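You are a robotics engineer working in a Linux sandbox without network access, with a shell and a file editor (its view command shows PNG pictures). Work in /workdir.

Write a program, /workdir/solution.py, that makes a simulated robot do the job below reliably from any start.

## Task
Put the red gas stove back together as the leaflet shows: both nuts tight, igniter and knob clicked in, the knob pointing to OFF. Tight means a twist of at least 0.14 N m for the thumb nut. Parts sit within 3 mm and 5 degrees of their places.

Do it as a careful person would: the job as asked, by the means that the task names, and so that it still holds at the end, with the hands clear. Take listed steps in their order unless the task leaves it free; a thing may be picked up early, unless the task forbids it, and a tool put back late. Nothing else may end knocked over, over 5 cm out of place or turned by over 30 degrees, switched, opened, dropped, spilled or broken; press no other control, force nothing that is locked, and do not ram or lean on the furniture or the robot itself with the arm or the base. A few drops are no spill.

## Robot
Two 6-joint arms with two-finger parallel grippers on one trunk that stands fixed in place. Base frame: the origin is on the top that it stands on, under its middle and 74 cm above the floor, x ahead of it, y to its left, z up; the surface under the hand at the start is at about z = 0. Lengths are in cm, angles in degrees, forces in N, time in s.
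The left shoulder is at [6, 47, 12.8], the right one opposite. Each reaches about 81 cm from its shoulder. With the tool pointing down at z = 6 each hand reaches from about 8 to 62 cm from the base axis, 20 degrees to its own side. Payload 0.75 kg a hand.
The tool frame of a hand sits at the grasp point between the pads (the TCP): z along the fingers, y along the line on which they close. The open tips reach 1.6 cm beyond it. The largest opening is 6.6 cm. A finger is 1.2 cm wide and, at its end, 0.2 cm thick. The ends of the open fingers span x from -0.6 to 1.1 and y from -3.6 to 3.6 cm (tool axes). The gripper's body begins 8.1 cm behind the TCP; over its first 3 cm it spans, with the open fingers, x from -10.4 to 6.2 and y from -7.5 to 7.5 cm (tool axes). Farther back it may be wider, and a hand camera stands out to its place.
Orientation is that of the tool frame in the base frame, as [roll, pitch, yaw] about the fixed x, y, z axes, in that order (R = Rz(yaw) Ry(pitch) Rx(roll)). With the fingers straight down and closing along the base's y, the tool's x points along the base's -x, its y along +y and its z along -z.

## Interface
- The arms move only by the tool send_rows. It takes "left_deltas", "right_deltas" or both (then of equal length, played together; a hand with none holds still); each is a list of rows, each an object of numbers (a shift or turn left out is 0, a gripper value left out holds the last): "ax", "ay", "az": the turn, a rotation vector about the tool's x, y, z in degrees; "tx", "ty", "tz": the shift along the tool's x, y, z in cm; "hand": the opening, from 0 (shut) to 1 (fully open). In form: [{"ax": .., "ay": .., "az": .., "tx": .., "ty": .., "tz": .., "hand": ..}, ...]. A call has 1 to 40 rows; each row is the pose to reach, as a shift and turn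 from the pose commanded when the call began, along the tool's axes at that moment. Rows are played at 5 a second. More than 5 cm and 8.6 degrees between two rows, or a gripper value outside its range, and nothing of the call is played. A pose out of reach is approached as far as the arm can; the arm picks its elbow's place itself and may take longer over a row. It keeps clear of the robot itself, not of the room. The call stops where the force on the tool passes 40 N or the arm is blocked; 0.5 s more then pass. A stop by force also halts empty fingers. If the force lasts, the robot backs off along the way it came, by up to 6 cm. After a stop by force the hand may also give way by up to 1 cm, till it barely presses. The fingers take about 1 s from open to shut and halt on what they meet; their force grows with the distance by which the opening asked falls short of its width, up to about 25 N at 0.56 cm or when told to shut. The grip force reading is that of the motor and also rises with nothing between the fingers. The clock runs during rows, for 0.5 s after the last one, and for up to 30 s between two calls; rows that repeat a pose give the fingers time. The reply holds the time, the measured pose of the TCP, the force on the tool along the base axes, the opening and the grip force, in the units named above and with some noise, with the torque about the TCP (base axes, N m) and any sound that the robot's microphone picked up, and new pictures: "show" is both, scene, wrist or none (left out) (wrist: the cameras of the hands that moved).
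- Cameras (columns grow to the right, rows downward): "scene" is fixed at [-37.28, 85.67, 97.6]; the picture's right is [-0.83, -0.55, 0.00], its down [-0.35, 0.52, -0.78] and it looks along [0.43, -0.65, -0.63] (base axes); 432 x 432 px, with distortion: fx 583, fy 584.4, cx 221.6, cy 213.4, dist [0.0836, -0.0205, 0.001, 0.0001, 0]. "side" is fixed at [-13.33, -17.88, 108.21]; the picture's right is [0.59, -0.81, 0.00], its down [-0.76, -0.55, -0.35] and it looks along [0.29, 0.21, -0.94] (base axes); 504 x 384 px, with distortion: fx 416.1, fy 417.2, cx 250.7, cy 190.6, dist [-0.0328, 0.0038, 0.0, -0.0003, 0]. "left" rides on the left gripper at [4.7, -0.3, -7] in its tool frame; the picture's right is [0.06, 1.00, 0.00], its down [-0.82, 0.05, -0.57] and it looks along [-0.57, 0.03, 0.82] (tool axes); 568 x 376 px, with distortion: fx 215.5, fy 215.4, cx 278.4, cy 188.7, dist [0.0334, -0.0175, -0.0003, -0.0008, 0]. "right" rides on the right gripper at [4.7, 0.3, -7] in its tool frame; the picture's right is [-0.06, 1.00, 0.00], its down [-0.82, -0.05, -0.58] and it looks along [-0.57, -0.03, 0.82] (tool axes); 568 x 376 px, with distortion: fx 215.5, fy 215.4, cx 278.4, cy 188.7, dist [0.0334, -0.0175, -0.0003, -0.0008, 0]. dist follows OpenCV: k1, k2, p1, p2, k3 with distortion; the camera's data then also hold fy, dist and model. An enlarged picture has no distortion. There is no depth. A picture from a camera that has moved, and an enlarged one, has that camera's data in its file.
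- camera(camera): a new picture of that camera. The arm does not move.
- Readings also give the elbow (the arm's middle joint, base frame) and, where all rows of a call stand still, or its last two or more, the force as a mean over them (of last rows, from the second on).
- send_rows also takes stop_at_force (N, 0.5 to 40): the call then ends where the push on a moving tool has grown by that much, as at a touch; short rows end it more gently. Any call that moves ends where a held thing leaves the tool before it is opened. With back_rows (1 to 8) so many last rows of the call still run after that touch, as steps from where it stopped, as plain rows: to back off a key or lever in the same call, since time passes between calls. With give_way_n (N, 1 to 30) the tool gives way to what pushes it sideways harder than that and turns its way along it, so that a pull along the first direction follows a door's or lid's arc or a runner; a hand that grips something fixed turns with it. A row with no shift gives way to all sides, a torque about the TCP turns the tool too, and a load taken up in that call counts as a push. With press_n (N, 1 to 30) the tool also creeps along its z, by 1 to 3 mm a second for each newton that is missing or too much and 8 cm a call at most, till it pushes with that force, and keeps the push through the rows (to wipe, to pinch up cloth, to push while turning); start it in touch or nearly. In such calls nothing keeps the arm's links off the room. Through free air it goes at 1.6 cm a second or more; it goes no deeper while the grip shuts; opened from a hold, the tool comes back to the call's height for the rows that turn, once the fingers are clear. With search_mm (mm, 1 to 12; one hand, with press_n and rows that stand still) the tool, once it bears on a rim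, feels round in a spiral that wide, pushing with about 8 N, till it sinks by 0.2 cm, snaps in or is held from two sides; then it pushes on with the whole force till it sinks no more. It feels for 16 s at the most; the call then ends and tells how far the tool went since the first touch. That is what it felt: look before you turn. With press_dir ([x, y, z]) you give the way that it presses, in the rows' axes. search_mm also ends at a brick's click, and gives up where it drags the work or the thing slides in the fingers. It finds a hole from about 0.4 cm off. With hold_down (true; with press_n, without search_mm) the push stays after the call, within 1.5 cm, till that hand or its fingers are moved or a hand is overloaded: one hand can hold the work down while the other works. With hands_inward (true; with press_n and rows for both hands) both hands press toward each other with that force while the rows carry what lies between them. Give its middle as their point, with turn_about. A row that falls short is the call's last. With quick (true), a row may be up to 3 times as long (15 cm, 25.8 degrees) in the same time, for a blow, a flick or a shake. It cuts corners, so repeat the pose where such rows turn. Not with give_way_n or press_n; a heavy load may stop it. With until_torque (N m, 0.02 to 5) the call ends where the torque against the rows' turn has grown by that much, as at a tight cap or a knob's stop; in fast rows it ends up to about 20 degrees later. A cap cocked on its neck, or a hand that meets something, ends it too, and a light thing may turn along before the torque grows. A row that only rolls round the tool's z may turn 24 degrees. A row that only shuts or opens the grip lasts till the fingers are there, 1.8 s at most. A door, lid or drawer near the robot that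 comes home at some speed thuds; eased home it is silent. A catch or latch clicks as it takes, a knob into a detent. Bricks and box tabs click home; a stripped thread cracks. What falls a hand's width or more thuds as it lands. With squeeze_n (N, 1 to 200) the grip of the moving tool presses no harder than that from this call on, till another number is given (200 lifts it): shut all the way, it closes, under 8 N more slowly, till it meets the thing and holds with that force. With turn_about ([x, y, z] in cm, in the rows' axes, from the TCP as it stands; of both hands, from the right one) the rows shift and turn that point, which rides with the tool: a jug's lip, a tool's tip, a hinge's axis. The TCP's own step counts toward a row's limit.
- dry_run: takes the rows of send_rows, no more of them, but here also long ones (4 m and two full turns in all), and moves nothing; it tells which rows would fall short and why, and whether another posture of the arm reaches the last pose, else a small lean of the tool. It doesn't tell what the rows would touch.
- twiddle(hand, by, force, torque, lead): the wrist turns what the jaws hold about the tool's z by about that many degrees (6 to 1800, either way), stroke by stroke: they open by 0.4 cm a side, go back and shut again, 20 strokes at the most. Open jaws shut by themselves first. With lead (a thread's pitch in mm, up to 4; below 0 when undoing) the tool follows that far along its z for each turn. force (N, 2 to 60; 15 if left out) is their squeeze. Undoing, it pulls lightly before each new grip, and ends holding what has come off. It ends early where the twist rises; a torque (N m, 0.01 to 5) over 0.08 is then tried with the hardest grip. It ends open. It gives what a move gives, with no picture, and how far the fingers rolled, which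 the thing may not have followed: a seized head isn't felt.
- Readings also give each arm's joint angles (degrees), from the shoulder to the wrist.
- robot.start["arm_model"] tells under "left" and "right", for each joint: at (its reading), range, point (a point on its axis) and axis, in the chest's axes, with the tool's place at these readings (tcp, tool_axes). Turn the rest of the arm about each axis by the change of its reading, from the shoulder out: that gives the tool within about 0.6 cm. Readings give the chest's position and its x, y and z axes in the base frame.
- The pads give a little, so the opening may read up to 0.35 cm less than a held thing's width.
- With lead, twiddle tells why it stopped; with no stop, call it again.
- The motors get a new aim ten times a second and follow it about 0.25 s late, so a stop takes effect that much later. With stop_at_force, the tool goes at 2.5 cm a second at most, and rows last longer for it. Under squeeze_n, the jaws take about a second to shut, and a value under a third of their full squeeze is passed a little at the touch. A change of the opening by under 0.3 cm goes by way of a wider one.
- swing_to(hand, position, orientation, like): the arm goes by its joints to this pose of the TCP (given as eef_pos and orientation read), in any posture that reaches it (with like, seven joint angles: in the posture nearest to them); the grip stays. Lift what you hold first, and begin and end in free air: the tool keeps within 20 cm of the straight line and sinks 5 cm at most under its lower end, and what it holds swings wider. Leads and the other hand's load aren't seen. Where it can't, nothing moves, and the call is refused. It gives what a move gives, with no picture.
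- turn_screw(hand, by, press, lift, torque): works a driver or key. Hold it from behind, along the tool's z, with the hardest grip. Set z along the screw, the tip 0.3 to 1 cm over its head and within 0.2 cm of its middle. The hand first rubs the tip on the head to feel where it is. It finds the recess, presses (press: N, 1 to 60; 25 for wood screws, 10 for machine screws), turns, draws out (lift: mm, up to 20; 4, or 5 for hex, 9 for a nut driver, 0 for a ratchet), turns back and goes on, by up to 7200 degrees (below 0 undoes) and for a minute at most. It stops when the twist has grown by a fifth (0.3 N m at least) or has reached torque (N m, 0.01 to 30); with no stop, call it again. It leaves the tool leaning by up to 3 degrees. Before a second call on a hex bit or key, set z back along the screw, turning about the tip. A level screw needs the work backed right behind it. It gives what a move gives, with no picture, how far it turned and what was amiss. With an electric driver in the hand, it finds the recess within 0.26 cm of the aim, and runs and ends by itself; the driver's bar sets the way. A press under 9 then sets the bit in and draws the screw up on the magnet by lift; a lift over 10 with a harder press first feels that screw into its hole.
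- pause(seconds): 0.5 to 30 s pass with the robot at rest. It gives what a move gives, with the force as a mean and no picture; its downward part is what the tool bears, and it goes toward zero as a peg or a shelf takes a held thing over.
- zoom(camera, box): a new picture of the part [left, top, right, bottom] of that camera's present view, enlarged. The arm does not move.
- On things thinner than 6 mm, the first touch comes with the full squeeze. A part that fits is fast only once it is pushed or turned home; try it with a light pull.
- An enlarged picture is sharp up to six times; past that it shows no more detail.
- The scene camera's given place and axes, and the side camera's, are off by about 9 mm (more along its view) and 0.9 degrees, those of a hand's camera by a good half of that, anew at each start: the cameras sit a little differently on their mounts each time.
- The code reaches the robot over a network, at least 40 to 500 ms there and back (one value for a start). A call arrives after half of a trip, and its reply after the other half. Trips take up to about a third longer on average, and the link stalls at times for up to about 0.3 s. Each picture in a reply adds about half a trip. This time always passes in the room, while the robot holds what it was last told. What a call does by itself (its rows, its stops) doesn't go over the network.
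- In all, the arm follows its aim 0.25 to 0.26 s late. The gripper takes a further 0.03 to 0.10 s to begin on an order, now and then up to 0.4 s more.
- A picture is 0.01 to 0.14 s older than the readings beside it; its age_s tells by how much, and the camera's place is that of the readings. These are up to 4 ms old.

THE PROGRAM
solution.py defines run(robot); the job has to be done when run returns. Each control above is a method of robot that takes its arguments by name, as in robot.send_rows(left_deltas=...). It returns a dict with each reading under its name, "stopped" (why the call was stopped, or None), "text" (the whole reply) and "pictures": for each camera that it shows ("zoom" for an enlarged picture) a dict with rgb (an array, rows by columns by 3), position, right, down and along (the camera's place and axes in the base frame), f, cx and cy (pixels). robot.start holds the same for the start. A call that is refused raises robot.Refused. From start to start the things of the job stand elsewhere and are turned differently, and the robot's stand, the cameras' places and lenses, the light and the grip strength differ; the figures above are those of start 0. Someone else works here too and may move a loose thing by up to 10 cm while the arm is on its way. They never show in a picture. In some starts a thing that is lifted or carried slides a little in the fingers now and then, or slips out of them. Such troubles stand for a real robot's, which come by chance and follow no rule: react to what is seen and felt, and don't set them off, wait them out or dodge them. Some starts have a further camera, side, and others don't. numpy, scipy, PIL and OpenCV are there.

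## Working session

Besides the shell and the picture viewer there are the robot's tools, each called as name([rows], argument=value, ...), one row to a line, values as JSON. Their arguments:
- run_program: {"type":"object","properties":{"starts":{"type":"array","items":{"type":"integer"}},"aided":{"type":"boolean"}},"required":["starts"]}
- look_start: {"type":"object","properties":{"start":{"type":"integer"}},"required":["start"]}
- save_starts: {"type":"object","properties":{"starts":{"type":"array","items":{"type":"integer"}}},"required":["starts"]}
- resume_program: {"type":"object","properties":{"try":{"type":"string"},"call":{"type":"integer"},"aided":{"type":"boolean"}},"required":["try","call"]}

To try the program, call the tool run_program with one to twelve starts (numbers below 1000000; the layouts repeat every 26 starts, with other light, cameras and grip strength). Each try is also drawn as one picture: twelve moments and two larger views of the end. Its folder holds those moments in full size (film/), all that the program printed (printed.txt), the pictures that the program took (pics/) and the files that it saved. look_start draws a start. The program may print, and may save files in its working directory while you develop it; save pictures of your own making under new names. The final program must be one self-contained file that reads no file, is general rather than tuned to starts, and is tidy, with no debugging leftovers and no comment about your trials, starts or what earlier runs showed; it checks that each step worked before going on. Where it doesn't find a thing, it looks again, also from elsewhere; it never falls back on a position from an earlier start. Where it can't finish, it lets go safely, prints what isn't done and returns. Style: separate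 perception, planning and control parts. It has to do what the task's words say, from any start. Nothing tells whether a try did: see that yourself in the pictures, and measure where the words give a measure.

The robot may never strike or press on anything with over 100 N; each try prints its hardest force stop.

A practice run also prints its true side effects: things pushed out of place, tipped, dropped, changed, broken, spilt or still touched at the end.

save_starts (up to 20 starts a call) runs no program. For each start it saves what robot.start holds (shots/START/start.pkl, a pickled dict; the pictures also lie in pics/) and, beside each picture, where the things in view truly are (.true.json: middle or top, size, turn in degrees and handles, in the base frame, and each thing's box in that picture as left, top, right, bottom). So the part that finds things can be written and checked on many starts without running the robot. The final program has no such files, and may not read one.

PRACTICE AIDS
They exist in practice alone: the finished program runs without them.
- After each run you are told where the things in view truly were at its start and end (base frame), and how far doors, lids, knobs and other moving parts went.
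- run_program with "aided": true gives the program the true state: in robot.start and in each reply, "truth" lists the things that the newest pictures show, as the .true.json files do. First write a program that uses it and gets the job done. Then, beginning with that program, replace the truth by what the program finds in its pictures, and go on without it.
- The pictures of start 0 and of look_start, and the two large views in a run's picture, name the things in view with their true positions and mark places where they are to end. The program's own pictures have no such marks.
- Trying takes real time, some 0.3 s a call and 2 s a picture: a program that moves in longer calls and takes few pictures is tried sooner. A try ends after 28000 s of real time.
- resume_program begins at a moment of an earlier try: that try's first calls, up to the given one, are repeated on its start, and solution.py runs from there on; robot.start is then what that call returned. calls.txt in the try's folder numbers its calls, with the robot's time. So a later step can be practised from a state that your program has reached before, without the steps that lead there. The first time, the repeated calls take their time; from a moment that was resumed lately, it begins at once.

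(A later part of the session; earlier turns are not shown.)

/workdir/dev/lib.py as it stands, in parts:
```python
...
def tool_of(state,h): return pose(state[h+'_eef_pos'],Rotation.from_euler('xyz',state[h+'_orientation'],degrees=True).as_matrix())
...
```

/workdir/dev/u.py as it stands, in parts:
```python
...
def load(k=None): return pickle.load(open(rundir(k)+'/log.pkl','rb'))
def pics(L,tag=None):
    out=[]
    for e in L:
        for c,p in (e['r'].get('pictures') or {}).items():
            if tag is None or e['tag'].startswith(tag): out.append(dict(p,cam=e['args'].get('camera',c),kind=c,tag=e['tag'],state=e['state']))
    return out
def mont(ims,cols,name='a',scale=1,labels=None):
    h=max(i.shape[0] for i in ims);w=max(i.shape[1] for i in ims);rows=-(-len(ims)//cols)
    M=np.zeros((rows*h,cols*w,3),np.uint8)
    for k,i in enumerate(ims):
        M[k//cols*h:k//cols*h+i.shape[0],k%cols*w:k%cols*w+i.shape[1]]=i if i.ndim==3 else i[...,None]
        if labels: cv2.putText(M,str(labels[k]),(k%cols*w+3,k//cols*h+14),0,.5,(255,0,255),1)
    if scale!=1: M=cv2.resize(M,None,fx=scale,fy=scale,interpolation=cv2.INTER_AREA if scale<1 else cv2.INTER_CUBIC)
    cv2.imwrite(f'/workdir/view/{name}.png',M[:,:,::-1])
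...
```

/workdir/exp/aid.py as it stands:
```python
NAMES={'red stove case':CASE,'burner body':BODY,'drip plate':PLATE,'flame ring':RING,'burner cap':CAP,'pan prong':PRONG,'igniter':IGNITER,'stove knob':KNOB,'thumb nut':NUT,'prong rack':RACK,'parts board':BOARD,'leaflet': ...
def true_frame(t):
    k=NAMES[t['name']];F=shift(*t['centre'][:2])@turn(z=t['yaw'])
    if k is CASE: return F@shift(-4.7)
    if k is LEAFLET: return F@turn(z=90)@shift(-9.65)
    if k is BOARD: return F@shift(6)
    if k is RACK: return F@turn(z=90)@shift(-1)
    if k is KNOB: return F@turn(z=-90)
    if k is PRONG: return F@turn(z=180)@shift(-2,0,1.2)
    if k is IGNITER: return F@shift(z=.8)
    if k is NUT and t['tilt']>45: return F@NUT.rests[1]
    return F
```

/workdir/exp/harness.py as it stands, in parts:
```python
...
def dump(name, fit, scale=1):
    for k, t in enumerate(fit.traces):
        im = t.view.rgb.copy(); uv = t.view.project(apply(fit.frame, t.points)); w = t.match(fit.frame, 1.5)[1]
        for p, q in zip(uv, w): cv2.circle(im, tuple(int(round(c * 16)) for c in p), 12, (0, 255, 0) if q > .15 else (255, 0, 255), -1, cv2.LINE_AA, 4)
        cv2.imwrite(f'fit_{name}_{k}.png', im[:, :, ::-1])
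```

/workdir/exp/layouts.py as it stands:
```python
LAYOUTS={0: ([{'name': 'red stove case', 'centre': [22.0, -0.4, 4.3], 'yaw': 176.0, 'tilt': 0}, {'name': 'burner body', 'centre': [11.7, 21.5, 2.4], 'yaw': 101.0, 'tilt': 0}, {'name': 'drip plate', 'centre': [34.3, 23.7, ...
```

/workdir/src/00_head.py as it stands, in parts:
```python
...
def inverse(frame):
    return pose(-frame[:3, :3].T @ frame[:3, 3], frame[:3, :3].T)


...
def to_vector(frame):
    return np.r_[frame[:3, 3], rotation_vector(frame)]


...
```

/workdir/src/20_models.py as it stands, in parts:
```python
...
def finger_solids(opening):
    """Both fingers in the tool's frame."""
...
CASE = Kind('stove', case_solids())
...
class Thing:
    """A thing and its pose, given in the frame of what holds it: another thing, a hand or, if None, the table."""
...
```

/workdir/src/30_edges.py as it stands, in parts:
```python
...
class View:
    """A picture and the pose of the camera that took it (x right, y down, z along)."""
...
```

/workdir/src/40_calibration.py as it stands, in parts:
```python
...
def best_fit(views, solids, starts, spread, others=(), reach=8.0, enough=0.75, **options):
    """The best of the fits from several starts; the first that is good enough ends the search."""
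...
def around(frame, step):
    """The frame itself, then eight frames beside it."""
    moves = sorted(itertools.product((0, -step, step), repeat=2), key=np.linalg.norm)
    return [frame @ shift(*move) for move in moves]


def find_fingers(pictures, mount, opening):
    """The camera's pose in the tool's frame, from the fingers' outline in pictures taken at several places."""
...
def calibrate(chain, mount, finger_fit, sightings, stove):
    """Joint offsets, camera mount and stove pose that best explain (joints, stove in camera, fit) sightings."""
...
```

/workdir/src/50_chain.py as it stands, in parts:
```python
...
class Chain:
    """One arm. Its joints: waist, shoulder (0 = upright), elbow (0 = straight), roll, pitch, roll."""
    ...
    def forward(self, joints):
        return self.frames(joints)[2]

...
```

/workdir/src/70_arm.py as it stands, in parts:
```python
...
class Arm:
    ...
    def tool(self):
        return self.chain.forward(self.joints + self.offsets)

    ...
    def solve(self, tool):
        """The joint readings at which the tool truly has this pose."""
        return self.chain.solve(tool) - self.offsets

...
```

run_program(starts=[104,105,106,107,108,109,110,111,115,120,127,129], aided=true)

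```text
start 104: the program ran to its end; ended at 70 s after 22 calls; force stops 0; side effects: none; picture: runs/012_start104/film.png
truly, at the start (base frame, cm): red stove case middle [22.0, -0.4, 4.3], turned 176.0 degrees; burner body middle [11.7, 21.5, 2.4], turned 101.0 degrees; drip plate middle [34.3, 23.7, 1.0], turned 83.0 degrees; flame ring middle [17.6, 37.9, 0.9], turned -160.0 degrees; burner cap middle [37.5, -43.3, 0.8], turned 95.0 degrees; pan prong middle [36.4, -24.3, 3.4], turned -180.0 degrees; pan prong middle [36.4, -28.3, 3.4], turned -180.0 degrees; pan prong middle [36.4, -32.3, 3.4], turned -180.0 degrees; pan prong middle [36.4, -36.3, 3.4], turned -180.0 degrees; igniter middle [25.3, -30.9, 3.6], turned -91.0 degrees; stove knob middle [18.5, -21.3, 1.4], turned 19.0 degrees; thumb nut middle [22.4, -38.0, 0.8], turned 147.0 degrees; thumb nut middle [5.1, -19.1, 0.8], turned -2.0 degrees; leaflet middle [57.6, 0.4, 13.3], turned -90.0 degrees; prong rack middle [35.4, -30.3, 1.2], turned -90.0 degrees; parts board middle [25.4, -24.9, 1.0], turned -91.0 degrees
truly, at the end (base frame, cm): red stove case middle [22.0, -0.4, 4.3], turned 176.0 degrees; burner body middle [11.7, 21.5, 2.4], turned 101.0 degrees; drip plate middle [34.3, 23.7, 1.0], turned 83.0 degrees; flame ring middle [17.6, 37.9, 0.9], turned -160.0 degrees; burner cap middle [37.5, -43.3, 0.8], turned 95.0 degrees; pan prong middle [36.4, -24.3, 3.4], turned -180.0 degrees; pan prong middle [36.4, -28.3, 3.4], turned -180.0 degrees; pan prong middle [36.4, -32.3, 3.4], turned -180.0 degrees; pan prong middle [36.4, -36.3, 3.4], turned -180.0 degrees; igniter middle [25.3, -30.9, 3.6], turned -91.0 degrees; stove knob middle [18.5, -21.3, 1.4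], turned 19.0 degrees; thumb nut middle [22.4, -38.0, 0.8], turned 147.0 degrees; thumb nut middle [5.1, -19.1, 0.8], turned -2.0 degrees; prong rack middle [35.4, -30.3, 1.2], turned -90.0 degrees; parts board middle [25.4, -24.9, 1.0], turned -91.0 degrees

start 105: the program ran to its end; ended at 66 s after 22 calls; force stops 0; side effects: none; picture: runs/012_start105/film.png
truly, at the start (base frame, cm): red stove case middle [28.8, -10.8, 4.3], turned 85.0 degrees; burner body middle [9.3, 9.2, 2.4], turned -3.0 degrees; drip plate middle [36.4, 22.9, 1.0], turned 106.0 degrees; flame ring middle [10.4, 25.4, 0.9], turned 143.0 degrees; burner cap middle [23.3, -46.8, 0.8], turned -157.0 degrees; pan prong middle [43.2, -32.2, 3.4], turned 174.0 degrees; pan prong middle [42.8, -36.2, 3.4], turned 174.0 degrees; pan prong middle [42.3, -40.1, 3.4], turned 174.0 degrees; pan prong middle [41.9, -44.1, 3.4], turned 174.0 degrees; igniter middle [32.0, -48.1, 3.6], turned -92.0 degrees; stove knob middle [19.4, -56.5, 1.4], turned -155.0 degrees; thumb nut middle [49.4, -21.2, 0.8], turned 175.0 degrees; thumb nut middle [51.8, -36.9, 0.8], turned -47.0 degrees; parts board middle [32.3, -42.1, 1.0], turned -92.0 degrees; prong rack middle [41.6, -38.0, 1.2], turned -96.0 degrees
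truly, at the end (base frame, cm): red stove case middle [28.8, -10.8, 4.3], turned 85.0 degrees; burner body middle [9.3, 9.2, 2.4], turned -3.0 degrees; drip plate middle [36.4, 22.9, 1.0], turned 106.0 degrees; flame ring middle [10.4, 25.4, 0.9], turned 143.0 degrees; burner cap middle [23.3, -46.8, 0.8], turned -157.0 degrees; pan prong middle [43.2, -32.2, 3.4], turned 174.0 degrees; pan prong middle [42.8, -36.2, 3.4], turned 174.0 degrees; pan prong middle [42.3, -40.1, 3.4], turned 174.0 degrees; pan prong middle [41.9, -44.1, 3.4], turned 174.0 degrees; igniter middle [32.0, -48.1, 3.6], turned -92.0 degrees; stove knob middle [19.4, -56.5, 1.4], turned -155.0 degrees; thumb nut middle [49.4, -21.2, 0.8], turned 175.0 degrees; thumb nut middle [51.8, -36.9, 0.8], turned -47.0 degrees; parts board middle [32.3, -42.1, 1.0], turned -92.0 degrees; prong rack middle [41.6, -38.0, 1.2], turned -96.0 degrees

start 106: the program ran to its end; ended at 69 s after 22 calls; force stops 0; side effects: none; picture: runs/012_start106/film.png
truly, at the start (base frame, cm): red stove case middle [36.8, -1.6, 4.3], turned -78.0 degrees; burner body middle [10.4, 27.4, 2.4], turned -77.0 degrees; drip plate middle [40.5, 36.2, 1.0], turned -5.0 degrees; flame ring middle [20.1, 46.1, 0.9], turned 134.0 degrees; burner cap middle [15.2, -5.6, 0.8], turned 80.0 degrees; pan prong middle [42.0, -28.7, 3.4], turned -163.0 degrees; pan prong middle [43.2, -32.5, 3.4], turned -163.0 degrees; pan prong middle [44.4, -36.4, 3.4], turned -163.0 degrees; pan prong middle [45.6, -40.2, 3.4], turned -163.0 degrees; igniter middle [27.2, -34.9, 3.6], turned -96.0 degrees; stove knob middle [12.6, -34.0, 1.4], turned 49.0 degrees; thumb nut middle [11.2, -22.0, 0.8], turned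 152.0 degrees; thumb nut middle [17.0, -17.2, 0.8], turned -149.0 degrees; parts board middle [27.8, -28.9, 1.0], turned -96.0 degrees; prong rack middle [42.9, -34.8, 1.2], turned -73.0 degrees; leaflet middle [62.9, 0.0, 13.3], turned -90.0 degrees
truly, at the end (base frame, cm): red stove case middle [36.8, -1.6, 4.3], turned -78.0 degrees; burner body middle [10.4, 27.4, 2.4], turned -77.0 degrees; drip plate middle [40.5, 36.2, 1.0], turned -5.0 degrees; flame ring middle [20.1, 46.1, 0.9], turned 134.0 degrees; burner cap middle [15.2, -5.6, 0.8], turned 80.0 degrees; pan prong middle [42.0, -28.7, 3.4], turned -163.0 degrees; pan prong middle [43.2, -32.5, 3.4], turned -163.0 degrees; pan prong middle [44.4, -36.4, 3.4], turned -163.0 degrees; pan prong middle [45.6, -40.2, 3.4], turned -163.0 degrees; igniter middle [27.2, -34.9, 3.6], turned -96.0 degrees; stove knob middle [12.6, -34.0, 1.4], turned 49.0 degrees; thumb nut middle [11.2, -22.0, 0.8], turned 152.0 degrees; thumb nut middle [17.0, -17.2, 0.8], turned -149.0 degrees; prong rack middle [42.9, -34.8, 1.2], turned -73.0 degrees; parts board middle [27.8, -28.9, 1.0], turned -96.0 degrees

start 107: the program ran to its end; ended at 68 s after 22 calls; force stops 0; side effects: none; picture: runs/012_start107/film.png
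truly, at the start (base frame, cm): red stove case middle [35.2, 2.0, 4.3], turned 81.0 degrees; burner body middle [3.6, 15.1, 2.4], turned 172.0 degrees; drip plate middle [36.6, 34.6, 1.0], turned -148.0 degrees; flame ring middle [7.1, 30.1, 0.9], turned 61.0 degrees; burner cap middle [15.0, -20.9, 0.8], turned 176.0 degrees; pan prong middle [43.9, -29.7, 3.4], turned 164.0 degrees; pan prong middle [42.8, -33.6, 3.4], turned 164.0 degrees; pan prong middle [41.8, -37.4, 3.4], turned 164.0 degrees; pan prong middle [40.7, -41.3, 3.4], turned 164.0 degrees; igniter middle [30.4, -38.4, 3.6], turned -70.0 degrees; stove knob middle [17.6, -36.0, 1.4], turned -82.0 degrees; thumb nut middle [25.4, -20.7, 0.8], turned -166.0 degrees; thumb nut middle [34.9, -19.8, 0.8], turned -92.0 degrees; parts board middle [28.3, -32.8, 1.0], turned -70.0 degrees; prong rack middle [41.3, -35.2, 1.2], turned -106.0 degrees; leaflet middle [60.5, -3.9, 13.3], turned -89.0 degrees
truly, at the end (base frame, cm): red stove case middle [35.2, 2.0, 4.3], turned 81.0 degrees; burner body middle [3.6, 15.1, 2.4], turned 172.0 degrees; drip plate middle [36.6, 34.6, 1.0], turned -148.0 degrees; flame ring middle [7.1, 30.1, 0.9], turned 61.0 degrees; burner cap middle [15.0, -20.9, 0.8], turned 176.0 degrees; pan prong middle [43.9, -29.7, 3.4], turned 164.0 degrees; pan prong middle [42.8, -33.6, 3.4], turned 164.0 degrees; pan prong middle [41.8, -37.4, 3.4], turned 164.0 degrees; pan prong middle [40.7, -41.3, 3.4], turned 164.0 degrees; igniter middle [30.4, -38.4, 3.6], turned -70.0 degrees; stove knob middle [17.6, -36.0, 1.4], turned -82.0 degrees; thumb nut middle [25.4, -20.7, 0.8], turned -166.0 degrees; thumb nut middle [34.9, -19.8, 0.8], turned -92.0 degrees; parts board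 middle [28.3, -32.8, 1.0], turned -70.0 degrees; prong rack middle [41.3, -35.2, 1.2], turned -106.0 degrees

start 108: the program ran to its end; ended at 72 s after 22 calls; force stops 0; side effects: none; picture: runs/012_start108/film.png
truly, at the start (base frame, cm): red stove case middle [36.7, 8.6, 4.3], turned -86.0 degrees; burner body middle [21.4, 35.1, 2.4], turned -70.0 degrees; drip plate middle [43.0, 39.9, 1.0], turned 160.0 degrees; flame ring middle [24.8, 55.0, 0.9], turned -73.0 degrees; burner cap middle [17.8, -14.5, 0.8], turned -92.0 degrees; pan prong middle [43.6, -16.5, 3.4], turned 179.0 degrees; pan prong middle [43.6, -20.5, 3.4], turned 179.0 degrees; pan prong middle [43.6, -24.5, 3.4], turned 179.0 degrees; pan prong middle [43.5, -28.5, 3.4], turned 179.0 degrees; igniter middle [27.3, -24.7, 3.6], turned -103.0 degrees; stove knob middle [15.6, -27.6, 1.4], turned 158.0 degrees; thumb nut middle [30.6, -30.2, 0.8], turned -154.0 degrees; thumb nut middle [20.8, 0.1, 0.8], turned -165.0 degrees; parts board middle [28.6, -18.8, 1.0], turned -103.0 degrees; prong rack middle [42.6, -22.5, 1.2], turned -91.0 degrees; leaflet middle [61.9, 4.3, 13.3], turned -90.0 degrees
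truly, at the end (base frame, cm): red stove case middle [36.7, 8.6, 4.3], turned -86.0 degrees; burner body middle [21.4, 35.1, 2.4], turned -70.0 degrees; drip plate middle [43.0, 39.9, 1.0], turned 160.0 degrees; flame ring middle [24.8, 55.0, 0.9], turned -73.0 degrees; burner cap middle [17.8, -14.5, 0.8], turned -92.0 degrees; pan prong middle [43.6, -16.5, 3.4], turned 179.0 degrees; pan prong middle [43.6, -20.5, 3.4], turned 179.0 degrees; pan prong middle [43.6, -24.5, 3.4], turned 179.0 degrees; pan prong middle [43.5, -28.5, 3.4], turned 179.0 degrees; igniter middle [27.3, -24.7, 3.6], turned -103.0 degrees; stove knob middle [15.6, -27.6, 1.4], turned 158.0 degrees; thumb nut middle [30.6, -30.2, 0.8], turned -154.0 degrees; thumb nut middle [20.8, 0.1, 0.8], turned -165.0 degrees; prong rack middle [42.6, -22.5, 1.2], turned -91.0 degrees; parts board middle [28.6, -18.8, 1.0], turned -103.0 degrees

start 109: the program ran to its end; ended at 70 s after 22 calls; force stops 0; side effects: none; picture: runs/012_start109/film.png
truly, at the start (base frame, cm): red stove case middle [22.6, 13.0, 4.3], turned -91.0 degrees; burner body middle [-7.5, 18.4, 2.4], turned 170.0 degrees; drip plate middle [38.9, 44.2, 1.0], turned -93.0 degrees; flame ring middle [4.4, 32.6, 0.9], turned -63.0 degrees; burner cap middle [13.1, -27.8, 0.8], turned 6.0 degrees; pan prong middle [41.8, -15.3, 3.4], turned 170.0 degrees; pan prong middle [41.1, -19.2, 3.4], turned 170.0 degrees; pan prong middle [40.4, -23.2, 3.4], turned 170.0 degrees; pan prong middle [39.6, -27.1, 3.4], turned 170.0 degrees; igniter middle [20.5, -24.1, 3.6], turned -90.0 degrees; stove knob middle [20.3, -34.5, 1.4], turned -136.0 degrees; thumb nut middle [31.0, -7.2, 0.8], turned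 -17.0 degrees; thumb nut middle [14.8, -8.1, 0.8], turned -165.0 degrees; leaflet middle [52.9, 10.0, 13.3], turned -90.0 degrees; parts board middle [20.6, -18.1, 1.0], turned -90.0 degrees; prong rack middle [39.7, -21.0, 1.2], turned -100.0 degrees
truly, at the end (base frame, cm): red stove case middle [22.6, 13.0, 4.3], turned -91.0 degrees; burner body middle [-7.5, 18.4, 2.4], turned 170.0 degrees; drip plate middle [38.9, 44.2, 1.0], turned -93.0 degrees; flame ring middle [4.4, 32.6, 0.9], turned -63.0 degrees; burner cap middle [13.1, -27.8, 0.8], turned 6.0 degrees; pan prong middle [41.8, -15.3, 3.4], turned 170.0 degrees; pan prong middle [41.1, -19.2, 3.4], turned 170.0 degrees; pan prong middle [40.4, -23.2, 3.4], turned 170.0 degrees; pan prong middle [39.6, -27.1, 3.4], turned 170.0 degrees; igniter middle [20.5, -24.1, 3.6], turned -90.0 degrees; stove knob middle [20.3, -34.5, 1.4], turned -136.0 degrees; thumb nut middle [31.0, -7.2, 0.8], turned -17.0 degrees; thumb nut middle [14.8, -8.1, 0.8], turned -165.0 degrees; prong rack middle [39.7, -21.0, 1.2], turned -100.0 degrees; parts board middle [20.6, -18.1, 1.0], turned -90.0 degrees

start 110: the program ran to its end; ended at 73 s after 22 calls; force stops 0; side effects: none; picture: runs/012_start110/film.png
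truly, at the start (base frame, cm): red stove case middle [37.6, -3.0, 4.3], turned 99.0 degrees; burner body middle [25.7, 23.9, 2.4], turned 166.0 degrees; drip plate middle [45.9, 31.4, 1.0], turned 16.0 degrees; flame ring middle [15.7, 10.3, 0.9], turned 70.0 degrees; burner cap middle [14.8, 0.2, 0.8], turned -101.0 degrees; pan prong middle [42.1, -25.3, 3.4], turned -173.0 degrees; pan prong middle [42.5, -29.2, 3.4], turned -173.0 degrees; pan prong middle [43.0, -33.2, 3.4], turned -173.0 degrees; pan prong middle [43.4, -37.2, 3.4], turned -173.0 degrees; igniter middle [24.3, -41.5, 3.6], turned -110.0 degrees; stove knob middle [28.7, -49.6, 1.4], turned 120.0 degrees; thumb nut middle [14.0, -20.5, 0.8], turned -127.0 degrees; thumb nut middle [19.6, -18.2, 0.8], turned 109.0 degrees; prong rack middle [41.7, -31.3, 1.2], turned -83.0 degrees; parts board middle [26.4, -35.9, 1.0], turned -110.0 degrees; leaflet middle [62.9, -5.0, 13.3], turned -90.0 degrees
truly, at the end (base frame, cm): red stove case middle [37.6, -3.0, 4.3], turned 99.0 degrees; burner body middle [25.7, 23.9, 2.4], turned 166.0 degrees; drip plate middle [45.9, 31.4, 1.0], turned 16.0 degrees; flame ring middle [15.7, 10.3, 0.9], turned 70.0 degrees; burner cap middle [14.8, 0.2, 0.8], turned -101.0 degrees; pan prong middle [42.1, -25.3, 3.4], turned -173.0 degrees; pan prong middle [42.5, -29.2, 3.4], turned -173.0 degrees; pan prong middle [43.0, -33.2, 3.4], turned -173.0 degrees; pan prong middle [43.4, -37.2, 3.4], turned -173.0 degrees; igniter middle [24.3, -41.5, 3.6], turned -110.0 degrees; stove knob middle [28.7, -49.6, 1.4], turned 120.0 degrees; thumb nut middle [14.0, -20.5, 0.8], turned -127.0 degrees; thumb nut middle [19.6, -18.2, 0.8], turned 109.0 degrees; parts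 board middle [26.4, -35.9, 1.0], turned -110.0 degrees; prong rack middle [41.7, -31.3, 1.2], turned -83.0 degrees

start 111: the program ran to its end; ended at 74 s after 22 calls; force stops 0; side effects: none; picture: runs/012_start111/film.png
truly, at the start (base frame, cm): red stove case middle [30.0, -2.8, 4.3], turned 91.0 degrees; burner body middle [11.2, 8.9, 2.4], turned 174.0 degrees; drip plate middle [31.1, 26.5, 1.0], turned -83.0 degrees; flame ring middle [35.9, 46.6, 0.9], turned -171.0 degrees; burner cap middle [-0.1, -15.4, 0.8], turned 175.0 degrees; pan prong middle [43.9, -23.8, 3.4], turned 173.0 degrees; pan prong middle [43.4, -27.8, 3.4], turned 173.0 degrees; pan prong middle [42.9, -31.8, 3.4], turned 173.0 degrees; pan prong middle [42.5, -35.7, 3.4], turned 173.0 degrees; igniter middle [26.4, -35.5, 3.6], turned -120.0 degrees; stove knob middle [38.9, -45.1, 1.4], turned -82.0 degrees; thumb nut middle [10.3, -14.9, 0.8], turned -50.0 degrees; thumb nut middle [18.9, -36.7, 0.8], turned -119.0 degrees; parts board middle [29.3, -30.3, 1.0], turned -120.0 degrees; prong rack middle [42.2, -29.7, 1.2], turned -97.0 degrees; leaflet middle [57.1, 5.7, 13.3], turned -90.0 degrees
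truly, at the end (base frame, cm): red stove case middle [30.0, -2.8, 4.3], turned 91.0 degrees; burner body middle [11.2, 8.9, 2.4], turned 174.0 degrees; drip plate middle [31.1, 26.5, 1.0], turned -83.0 degrees; flame ring middle [35.9, 46.6, 0.9], turned -171.0 degrees; burner cap middle [-0.1, -15.4, 0.8], turned 175.0 degrees; pan prong middle [43.9, -23.8, 3.4], turned 173.0 degrees; pan prong middle [43.4, -27.8, 3.4], turned 173.0 degrees; pan prong middle [42.9, -31.8, 3.4], turned 173.0 degrees; pan prong middle [42.5, -35.7, 3.4], turned 173.0 degrees; igniter middle [26.4, -35.5, 3.6], turned -120.0 degrees; stove knob middle [38.9, -45.1, 1.4], turned -82.0 degrees; thumb nut middle [10.3, -14.9, 0.8], turned -50.0 degrees; thumb nut middle [18.9, -36.7, 0.8], turned -119.0 degrees; parts board middle [29.3, -30.3, 1.0], turned -120.0 degrees; prong rack middle [42.2, -29.7, 1.2], turned -97.0 degrees

start 115: the program ran to its end; ended at 74 s after 22 calls; force stops 0; side effects: none; picture: runs/012_start115/film.png
truly, at the start (base frame, cm): red stove case middle [27.2, -7.2, 4.3], turned 3.0 degrees; burner body middle [16.4, 14.4, 2.4], turned -137.0 degrees; drip plate middle [42.6, 27.4, 1.0], turned -2.0 degrees; flame ring middle [12.1, 31.1, 0.9], turned 80.0 degrees; burner cap middle [33.6, -25.5, 0.8], turned -67.0 degrees; pan prong middle [43.6, -30.8, 3.4], turned -172.0 degrees; pan prong middle [44.1, -34.7, 3.4], turned -172.0 degrees; pan prong middle [44.6, -38.7, 3.4], turned -172.0 degrees; pan prong middle [45.2, -42.7, 3.4], turned -172.0 degrees; igniter middle [20.9, -35.7, 3.6], turned -98.0 degrees; stove knob middle [30.8, -41.3, 1.4], turned 178.0 degrees; thumb nut middle [26.5, -28.1, 1.0],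 turned -93.0 degrees; thumb nut middle [36.1, -50.8, 0.8], turned 110.0 degrees; parts board middle [21.8, -29.8, 1.0], turned -98.0 degrees; prong rack middle [43.4, -36.9, 1.2], turned -82.0 degrees
truly, at the end (base frame, cm): red stove case middle [27.2, -7.2, 4.3], turned 3.0 degrees; burner body middle [16.4, 14.4, 2.4], turned -137.0 degrees; drip plate middle [42.6, 27.4, 1.0], turned -2.0 degrees; flame ring middle [12.1, 31.1, 0.9], turned 80.0 degrees; burner cap middle [33.6, -25.5, 0.8], turned -67.0 degrees; pan prong middle [43.6, -30.8, 3.4], turned -172.0 degrees; pan prong middle [44.1, -34.7, 3.4], turned -172.0 degrees; pan prong middle [44.6, -38.7, 3.4], turned -172.0 degrees; pan prong middle [45.2, -42.7, 3.4], turned -172.0 degrees; igniter middle [20.9, -35.7, 3.6], turned -98.0 degrees; stove knob middle [30.8, -41.3, 1.4], turned 178.0 degrees; thumb nut middle [26.5, -28.1, 1.0], turned -93.0 degrees; thumb nut middle [36.1, -50.8, 0.8], turned 110.0 degrees; prong rack middle [43.4, -36.9, 1.2], turned -82.0 degrees; parts board middle [21.8, -29.8, 1.0], turned -98.0 degrees

start 120: the program ran to its end; ended at 68 s after 22 calls; force stops 0; side effects: none; picture: runs/012_start120/film.png
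truly, at the start (base frame, cm): red stove case middle [34.9, 11.2, 4.3], turned -86.0 degrees; burner body middle [18.9, 36.0, 2.4], turned 179.0 degrees; drip plate middle [41.7, 38.9, 1.0], turned -90.0 degrees; flame ring middle [43.0, 56.3, 0.9], turned -110.0 degrees; burner cap middle [9.5, -4.7, 0.8], turned 156.0 degrees; pan prong middle [43.2, -16.8, 3.4], turned -177.0 degrees; pan prong middle [43.3, -20.8, 3.4], turned -177.0 degrees; pan prong middle [43.5, -24.8, 3.4], turned -177.0 degrees; pan prong middle [43.7, -28.8, 3.4], turned -177.0 degrees; igniter middle [20.1, -23.5, 3.6], turned -110.0 degrees; stove knob middle [12.1, 4.8, 1.4], turned -96.0 degrees; thumb nut middle [48.8, -7.8, 0.8], turned -80.0 degrees; thumb nut middle [60.6, -16.5, 0.8], turned 80.0 degrees; parts board middle [22.2, -17.9, 1.0], turned -110.0 degrees; prong rack middle [42.4, -22.8, 1.2], turned -87.0 degrees; leaflet middle [62.9, 10.0, 13.3], turned -90.0 degrees
truly, at the end (base frame, cm): red stove case middle [34.9, 11.2, 4.3], turned -86.0 degrees; burner body middle [18.9, 36.0, 2.4], turned 179.0 degrees; drip plate middle [41.7, 38.9, 1.0], turned -90.0 degrees; flame ring middle [43.0, 56.3, 0.9], turned -110.0 degrees; burner cap middle [9.5, -4.7, 0.8], turned 156.0 degrees; pan prong middle [43.2, -16.8, 3.4], turned -177.0 degrees; pan prong middle [43.3, -20.8, 3.4], turned -177.0 degrees; pan prong middle [43.5, -24.8, 3.4], turned -177.0 degrees; pan prong middle [43.7, -28.8, 3.4], turned -177.0 degrees; igniter middle [20.1, -23.5, 3.6], turned -110.0 degrees; stove knob middle [12.1, 4.8, 1.4], turned -96.0 degrees; thumb nut middle [48.8, -7.8, 0.8], turned -80.0 degrees; thumb nut middle [60.6, -16.5, 0.8], turned 80.0 degrees; prong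 rack middle [42.4, -22.8, 1.2], turned -87.0 degrees; parts board middle [22.2, -17.9, 1.0], turned -110.0 degrees

start 127: the program ran to its end; ended at 70 s after 22 calls; force stops 0; side effects: none; picture: runs/012_start127/film.png
truly, at the start (base frame, cm): red stove case middle [36.6, 11.8, 4.3], turned -91.0 degrees; burner body middle [30.0, 53.7, 2.4], turned -157.0 degrees; drip plate middle [48.8, 42.7, 1.0], turned 74.0 degrees; flame ring middle [28.5, 34.4, 0.9], turned -91.0 degrees; burner cap middle [15.9, -0.7, 0.8], turned 161.0 degrees; pan prong middle [44.6, -8.8, 3.4], turned 177.0 degrees; pan prong middle [44.4, -12.8, 3.4], turned 177.0 degrees; pan prong middle [44.2, -16.8, 3.4], turned 177.0 degrees; pan prong middle [44.0, -20.8, 3.4], turned 177.0 degrees; igniter middle [27.1, -20.8, 3.6], turned -102.0 degrees; stove knob middle [14.2, -11.0, 1.4], turned -27.0 degrees; thumb nut middle [47.1, -33.2, 0.8], turned 52.0 degrees; thumb nut middle [24.0, -29.5, 0.8], turned 133.0 degrees; parts board middle [28.4, -14.9, 1.0], turned -102.0 degrees; prong rack middle [43.3, -14.7, 1.2], turned -93.0 degrees; leaflet middle [61.4, 7.6, 13.3], turned -86.0 degrees
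truly, at the end (base frame, cm): red stove case middle [36.6, 11.8, 4.3], turned -91.0 degrees; burner body middle [30.0, 53.7, 2.4], turned -157.0 degrees; drip plate middle [48.8, 42.7, 1.0], turned 74.0 degrees; flame ring middle [28.5, 34.4, 0.9], turned -91.0 degrees; burner cap middle [15.9, -0.7, 0.8], turned 161.0 degrees; pan prong middle [44.6, -8.8, 3.4], turned 177.0 degrees; pan prong middle [44.4, -12.8, 3.4], turned 177.0 degrees; pan prong middle [44.2, -16.8, 3.4], turned 177.0 degrees; pan prong middle [44.0, -20.8, 3.4], turned 177.0 degrees; igniter middle [27.1, -20.8, 3.6], turned -102.0 degrees; stove knob middle [14.2, -11.0, 1.4], turned -27.0 degrees; thumb nut middle [47.1, -33.2, 0.8], turned 52.0 degrees; thumb nut middle [24.0, -29.5, 0.8], turned 133.0 degrees; parts board middle [28.4, -14.9, 1.0], turned -102.0 degrees

start 129: the program ran to its end; ended at 74 s after 22 calls; force stops 0; side effects: none; picture: runs/012_start129/film.png
truly, at the start (base frame, cm): red stove case middle [37.6, 7.6, 4.3], turned 98.0 degrees; burner body middle [14.5, 1.6, 2.4], turned 161.0 degrees; drip plate middle [34.6, 39.0, 1.0], turned -73.0 degrees; flame ring middle [21.5, 60.3, 0.9], turned -101.0 degrees; burner cap middle [11.8, -14.4, 0.8], turned -26.0 degrees; pan prong middle [43.1, -18.6, 3.4], turned -154.0 degrees; pan prong middle [44.9, -22.2, 3.4], turned -154.0 degrees; pan prong middle [46.6, -25.8, 3.4], turned -154.0 degrees; pan prong middle [48.4, -29.4, 3.4], turned -154.0 degrees; igniter middle [30.0, -26.4, 3.6], turned -78.0 degrees; stove knob middle [13.0, -31.4, 1.4], turned -146.0 degrees; thumb nut middle [24.1, -19.4, 1.0], turned -77.0 degrees; thumb nut middle [20.1, -25.9, 0.8], turned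 91.0 degrees; parts board middle [28.7, -20.5, 1.0], turned -78.0 degrees; prong rack middle [44.8, -24.4, 1.2], turned -64.0 degrees; leaflet middle [62.5, 10.1, 13.3], turned -90.0 degrees
truly, at the end (base frame, cm): red stove case middle [37.6, 7.6, 4.3], turned 98.0 degrees; burner body middle [14.5, 1.6, 2.4], turned 161.0 degrees; drip plate middle [34.6, 39.0, 1.0], turned -73.0 degrees; flame ring middle [21.5, 60.3, 0.9], turned -101.0 degrees; burner cap middle [11.8, -14.4, 0.8], turned -26.0 degrees; pan prong middle [43.1, -18.6, 3.4], turned -154.0 degrees; pan prong middle [44.9, -22.2, 3.4], turned -154.0 degrees; pan prong middle [46.6, -25.8, 3.4], turned -154.0 degrees; pan prong middle [48.4, -29.4, 3.4], turned -154.0 degrees; igniter middle [30.0, -26.4, 3.6], turned -78.0 degrees; stove knob middle [13.0, -31.4, 1.4], turned -146.0 degrees; thumb nut middle [24.1, -19.4, 1.0], turned -77.0 degrees; thumb nut middle [20.1, -25.9, 0.8], turned 91.0 degrees; prong rack middle [44.8, -24.4, 1.2], turned -64.0 degrees; parts board middle [28.7, -20.5, 1.0], turned -78.0 degrees
```

```bash
cd /workdir/dev && python3 - <<'EOF'
from u import *
P=pics(load('012_start109'));mont([p['rgb'] for p in P]+[p['rgb'] for p in pics(load('012_start120'))][12:14],5,scale=.62)
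EOF
```

```text
(no output)
```

View /workdir/view/a.png

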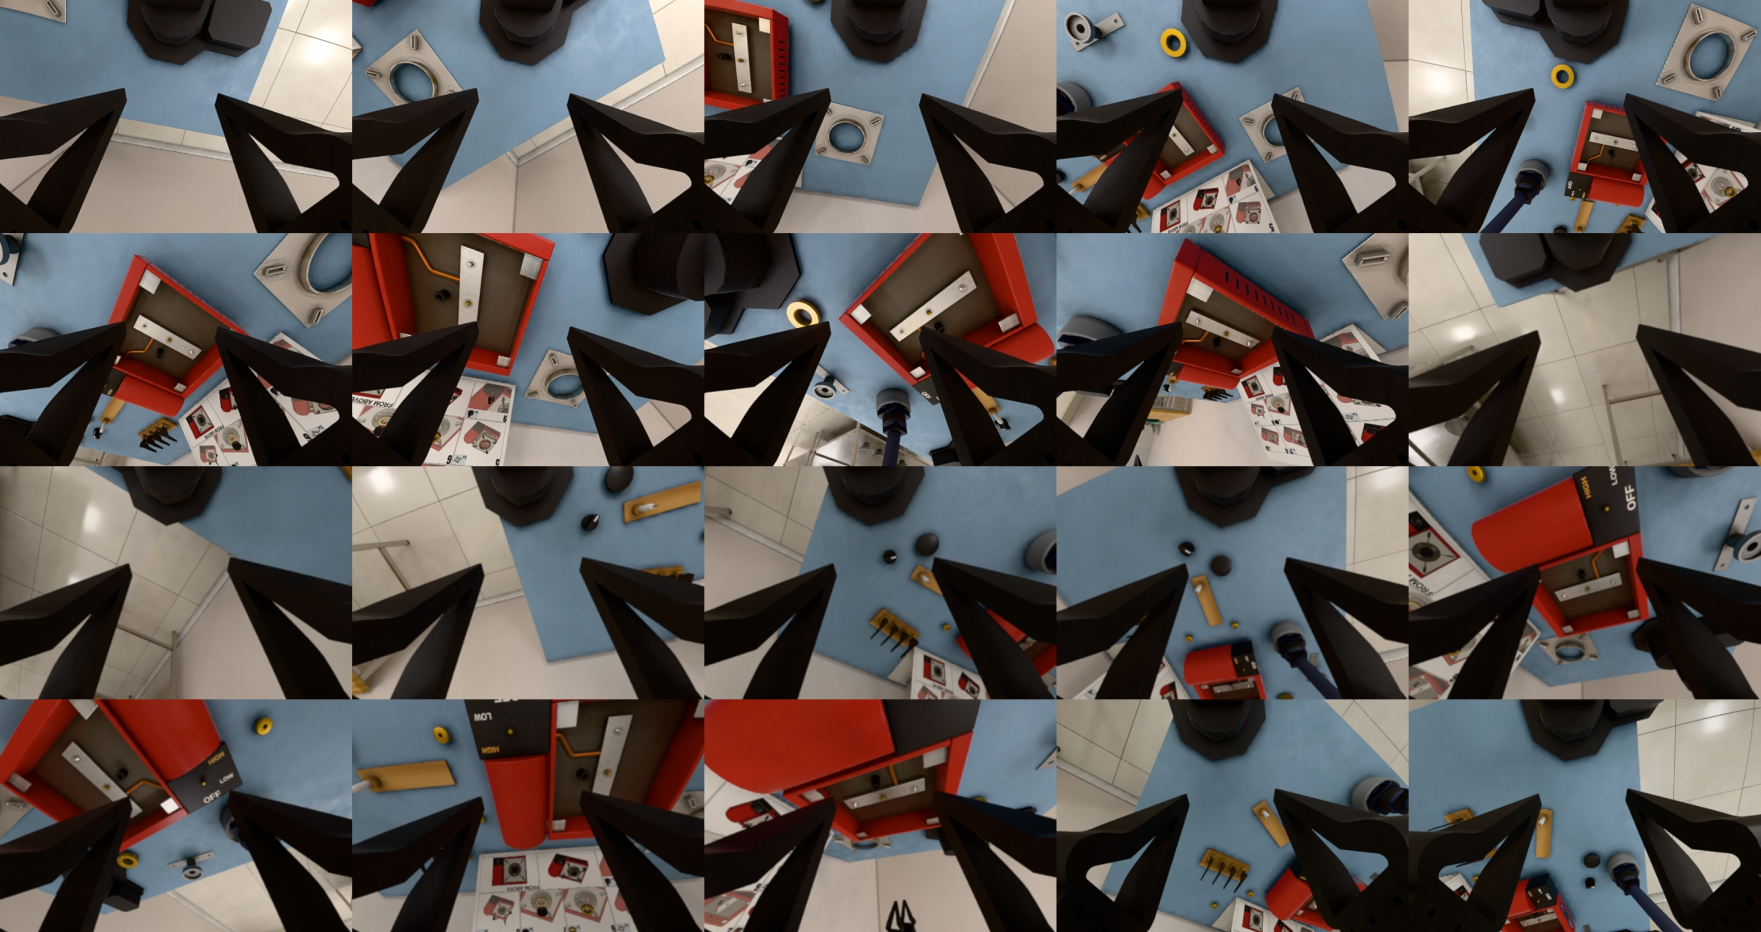

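```bash
cd /workdir/dev && cat >> lib.py <<'EOF'
exec(open('/workdir/exp/aid.py').read());exec(open('/workdir/exp/layouts.py').read())
ST=pickle.load(open('/workdir/shots/8/start.pkl','rb'))
def chain_of(h): return Chain(ST['arm_model'][h],np.array(ST['chest position']))
def true_things(start): return [Thing(NAMES[t['name']],true_frame(t)) for t in LAYOUTS[start%26][0]]
EOF
cat > c1.py <<'EOF'
from lib import *
import time
from multiprocessing import Pool
def job(d):
    s=int(d.split('start')[1]);L=pickle.load(open(d+'/log.pkl','rb'));T=true_things(s);stove=[t for t in T if t.kind is CASE][0].frame;out={};txt=''
    for h in('left','right'):
        P=[p for p in pics(L) if p['kind']==h];c=chain_of(h);S=[];t0=time.time()
        mount=inverse(tool_of(P[0]['state'],h))@View(P[0]).frame
        m,ff=find_fingers(P,mount,P[0]['state'][h+'_width'])
        for p in P:
            if p['tag']!='cal': continue
            q=c.solve(tool_of(p['state'],h));tool=c.forward(q);v=View(p,tool@m)
            f=best_fit([v],CASE.solids,around(stove,1.2),(2,2,2,4,4,4),[(finger_solids(6.6),tool)],16,enough=.6)
            S.append((q,inverse(v.frame)@f.frame,f))
        off,m2,st,mis=calibrate(c,m,ff,S,stove)
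        txt+=f'{s} {h[0]} fing {ff.support:.2f} {to_vector(m@inverse(mount))[:3].round(2)} sup {np.round([x[2].support for x in S],2)} off {off.round(1)} mis {mis.round(1)} st {to_vector(inverse(stove)@st)[[0,1,2,5]].round(2)} {time.time()-t0:.0f}s\n'
        out[h]=(off,m2)
    pickle.dump(out,open(d+'/cal.pkl','wb'));return txt
with Pool(2) as p: print(''.join(p.map(job,sorted(glob.glob('/workdir/runs/012_*')))))
EOF
OMP_NUM_THREADS=1 OPENBLAS_NUM_THREADS=1 python3 c1.py
```

```text
104 l fing 0.94 [-0.18  0.11  0.14] sup [0.82 0.86 0.85 0.72] off [ 0.   0.   0.   1.8 -0.7  4.9] mis [0.9 1.3 1.4 0.8] st [-0.68 -0.4   0.01  0.89] 3s
104 r fing 0.93 [-0.33 -0.08 -0.23] sup [0.84 0.64 0.86 0.71] off [ 0.  -0.2 -0.1 -1.1 -2.7  0. ] mis [1.  1.5 1.8 0.8] st [-1.25  0.17  0.02 -0.07] 4s
105 l fing 0.83 [ 0.29 -0.11 -0.85] sup [0.79 0.92 0.84 0.73] off [ 0.   0.2 -0.   2.1  0.4  2.2] mis [0.7 1.3 0.9 1.1] st [ 0.31 -0.61  0.03  1.  ] 3s
105 r fing 0.81 [ 0.19  0.71 -0.34] sup [0.76 0.78 0.88 0.7 ] off [-0.  -0.  -0.1  1.4 -0.8  2.3] mis [1.  1.3 1.6 2.7] st [ 0.38 -0.22 -0.05 -0.19] 3s
106 l fing 0.94 [ 0.79  0.1  -1.36] sup [0.78 0.87 0.8  0.73] off [-0.  -0.3  0.2 -2.3  0.4 -1. ] mis [1.2 1.1 1.9 0.9] st [ 0.43 -0.83 -0.02 -0.99] 3s
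106 r fing 0.94 [-0.19  0.64 -0.09] sup [0.86 0.83 0.93 0.72] off [ 0.   0.   0.5  0.3 -1.  -0.8] mis [1.2 0.7 2.2 1.8] st [-0.22  0.16  0.    0.49] 2s
107 l fing 0.83 [ 0.72  0.13 -0.57] sup [0.86 0.88 0.83 0.74] off [ 0.   0.4 -0.2  1.6 -1.4  0.9] mis [0.9 1.6 0.5 1.5] st [ 0.53 -0.98  0.03  0.  ] 3s
107 r fing 0.92 [-0.7  -0.79  0.31] sup [0.74 0.84 0.84 0.74] off [ 0.   0.   0.1 -4.3 -0.6  4.1] mis [0.6 1.  1.8 0.8] st [-0.76 -1.37 -0.   -1.24] 4s
108 l fing 0.84 [ 0.14 -0.46  0.28] sup [0.92 0.95 0.79 0.66] off [-0.   0.2  0.1  0.6  0.1 -2.4] mis [2.9 1.4 1.7 8.3] st [-0.02  0.18 -0.1   1.89] 2s
108 r fing 0.86 [-0.56  0.46 -0.31] sup [0.84 0.84 0.9  0.76] off [-0.  -0.1 -0.2  0.1 -1.3  0.7] mis [1.1 0.7 1.6 2.1] st [-0.11  0.44  0.03  0.21] 2s
109 l fing 0.94 [ 0.04  0.13 -0.35] sup [0.76 0.92 0.79 0.76] off [-0.  -0.2  0.  -0.   1.3  0.7] mis [1.3 0.7 1.7 1.3] st [ 0.11 -0.33 -0.01  0.5 ] 3s
109 r fing 0.82 [-0.1  -0.38  0.43] sup [0.79 0.83 0.86 0.76] off [-0.  -0.2  0.1  0.3 -0.5  3.2] mis [1.8 1.1 2.3 1.3] st [-0.22  0.06 -0.01 -0.18] 2s
110 l fing 0.80 [ 0.27 -0.39 -0.64] sup [0.83 0.89 0.8  0.75] off [ 0.  -0.1  0.4  2.9 -0.7  0.5] mis [1.  1.7 0.7 1.4] st [ 0.53 -0.96  0.03  0.39] 2s
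110 r fing 0.95 [-0.56 -0.18  0.93] sup [0.85 0.85 0.94 0.62] off [ 0.  -0.2  0.3  1.1 -0.2  0.6] mis [1.2 0.7 1.6 0.9] st [ 0.46  0.33 -0.01  0.79] 2s
111 l fing 0.95 [-0.15  0.41 -0.4 ] sup [0.84 0.87 0.86 0.73] off [ 0.  -0.1  0.3  1.5 -0.3 -2.4] mis [1.  1.7 0.8 0.9] st [ 0.21 -0.38  0.    0.2 ] 3s
111 r fing 0.95 [-0.19 -0.22  0.39] sup [0.76 0.77 0.87 0.72] off [-0.   0.   0.2 -0.6  1.1 -0.9] mis [1.3 0.8 2.3 1.5] st [-0.03  0.36 -0.02 -0.16] 3s
115 l fing 0.83 [ 0.53 -0.05 -0.23] sup [0.77 0.83 0.73 0.67] off [ 0.  -0.5  0.2 -2.1  1.1 -0.8] mis [1.7 1.  1.8 1.4] st [-1.12 -0.38 -0.06 -0.56] 3s
115 r fing 0.75 [-1.12 -0.06  0.55] sup [0.91 0.8  0.9  0.73] off [-0.  -0.1  0.4 -4.3  1.4 -0.5] mis [0.8 1.2 1.4 1.1] st [ 0.43 -0.79  0.   -1.91] 3s
120 l fing 0.93 [-0.45 -0.15  0.37] sup [0.86 0.93 0.8  0.65] off [ 0.   0.1 -0.1 -3.9  0.7  0.4] mis [2.4 1.2 1.2 0.8] st [ 1.09 -0.93 -0.03 -1.39] 3s
120 r fing 0.91 [ 0.29 -0.17 -0.84] sup [0.84 0.88 0.85 0.77] off [-0.  -0.1 -0.   3.   0.3 -0.4] mis [1.5 0.8 2.6 1.4] st [-0.96 -1.    0.01  0.83] 3s
127 l fing 0.82 [-0.48 -0.42 -0.4 ] sup [0.84 0.94 0.85 0.66] off [ 0.  -0.1  0.1  2.8 -2.  -2. ] mis [1.  0.9 1.3 1.2] st [-0.61  1.13 -0.    0.62] 3s
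127 r fing 0.93 [-0.5  -0.26  0.02] sup [0.79 0.9  0.88 0.77] off [-0.  -0.2 -0.2  4.8  0.2 -2.3] mis [2.5 1.4 1.  1. ] st [-1.23 -1.59 -0.    0.97] 3s
129 l fing 0.94 [-0.57 -0.01  0.74] sup [0.8  0.91 0.81 0.77] off [-0.  -0.1  0.2  1.8 -1.8 -1.1] mis [0.9 1.3 1.2 1.5] st [ 0.19 -1.02  0.03  0.8 ] 3s
129 r fing 0.74 [ 0.93 -0.43 -1.  ] sup [0.85 0.77 0.92 0.63] off [-0.  -0.1 -0.1  0.2  0.1 -1.4] mis [2.2 1.7 1.1 0.9] st [ 0.02 -0.13 -0.02 -0.34] 2s
```

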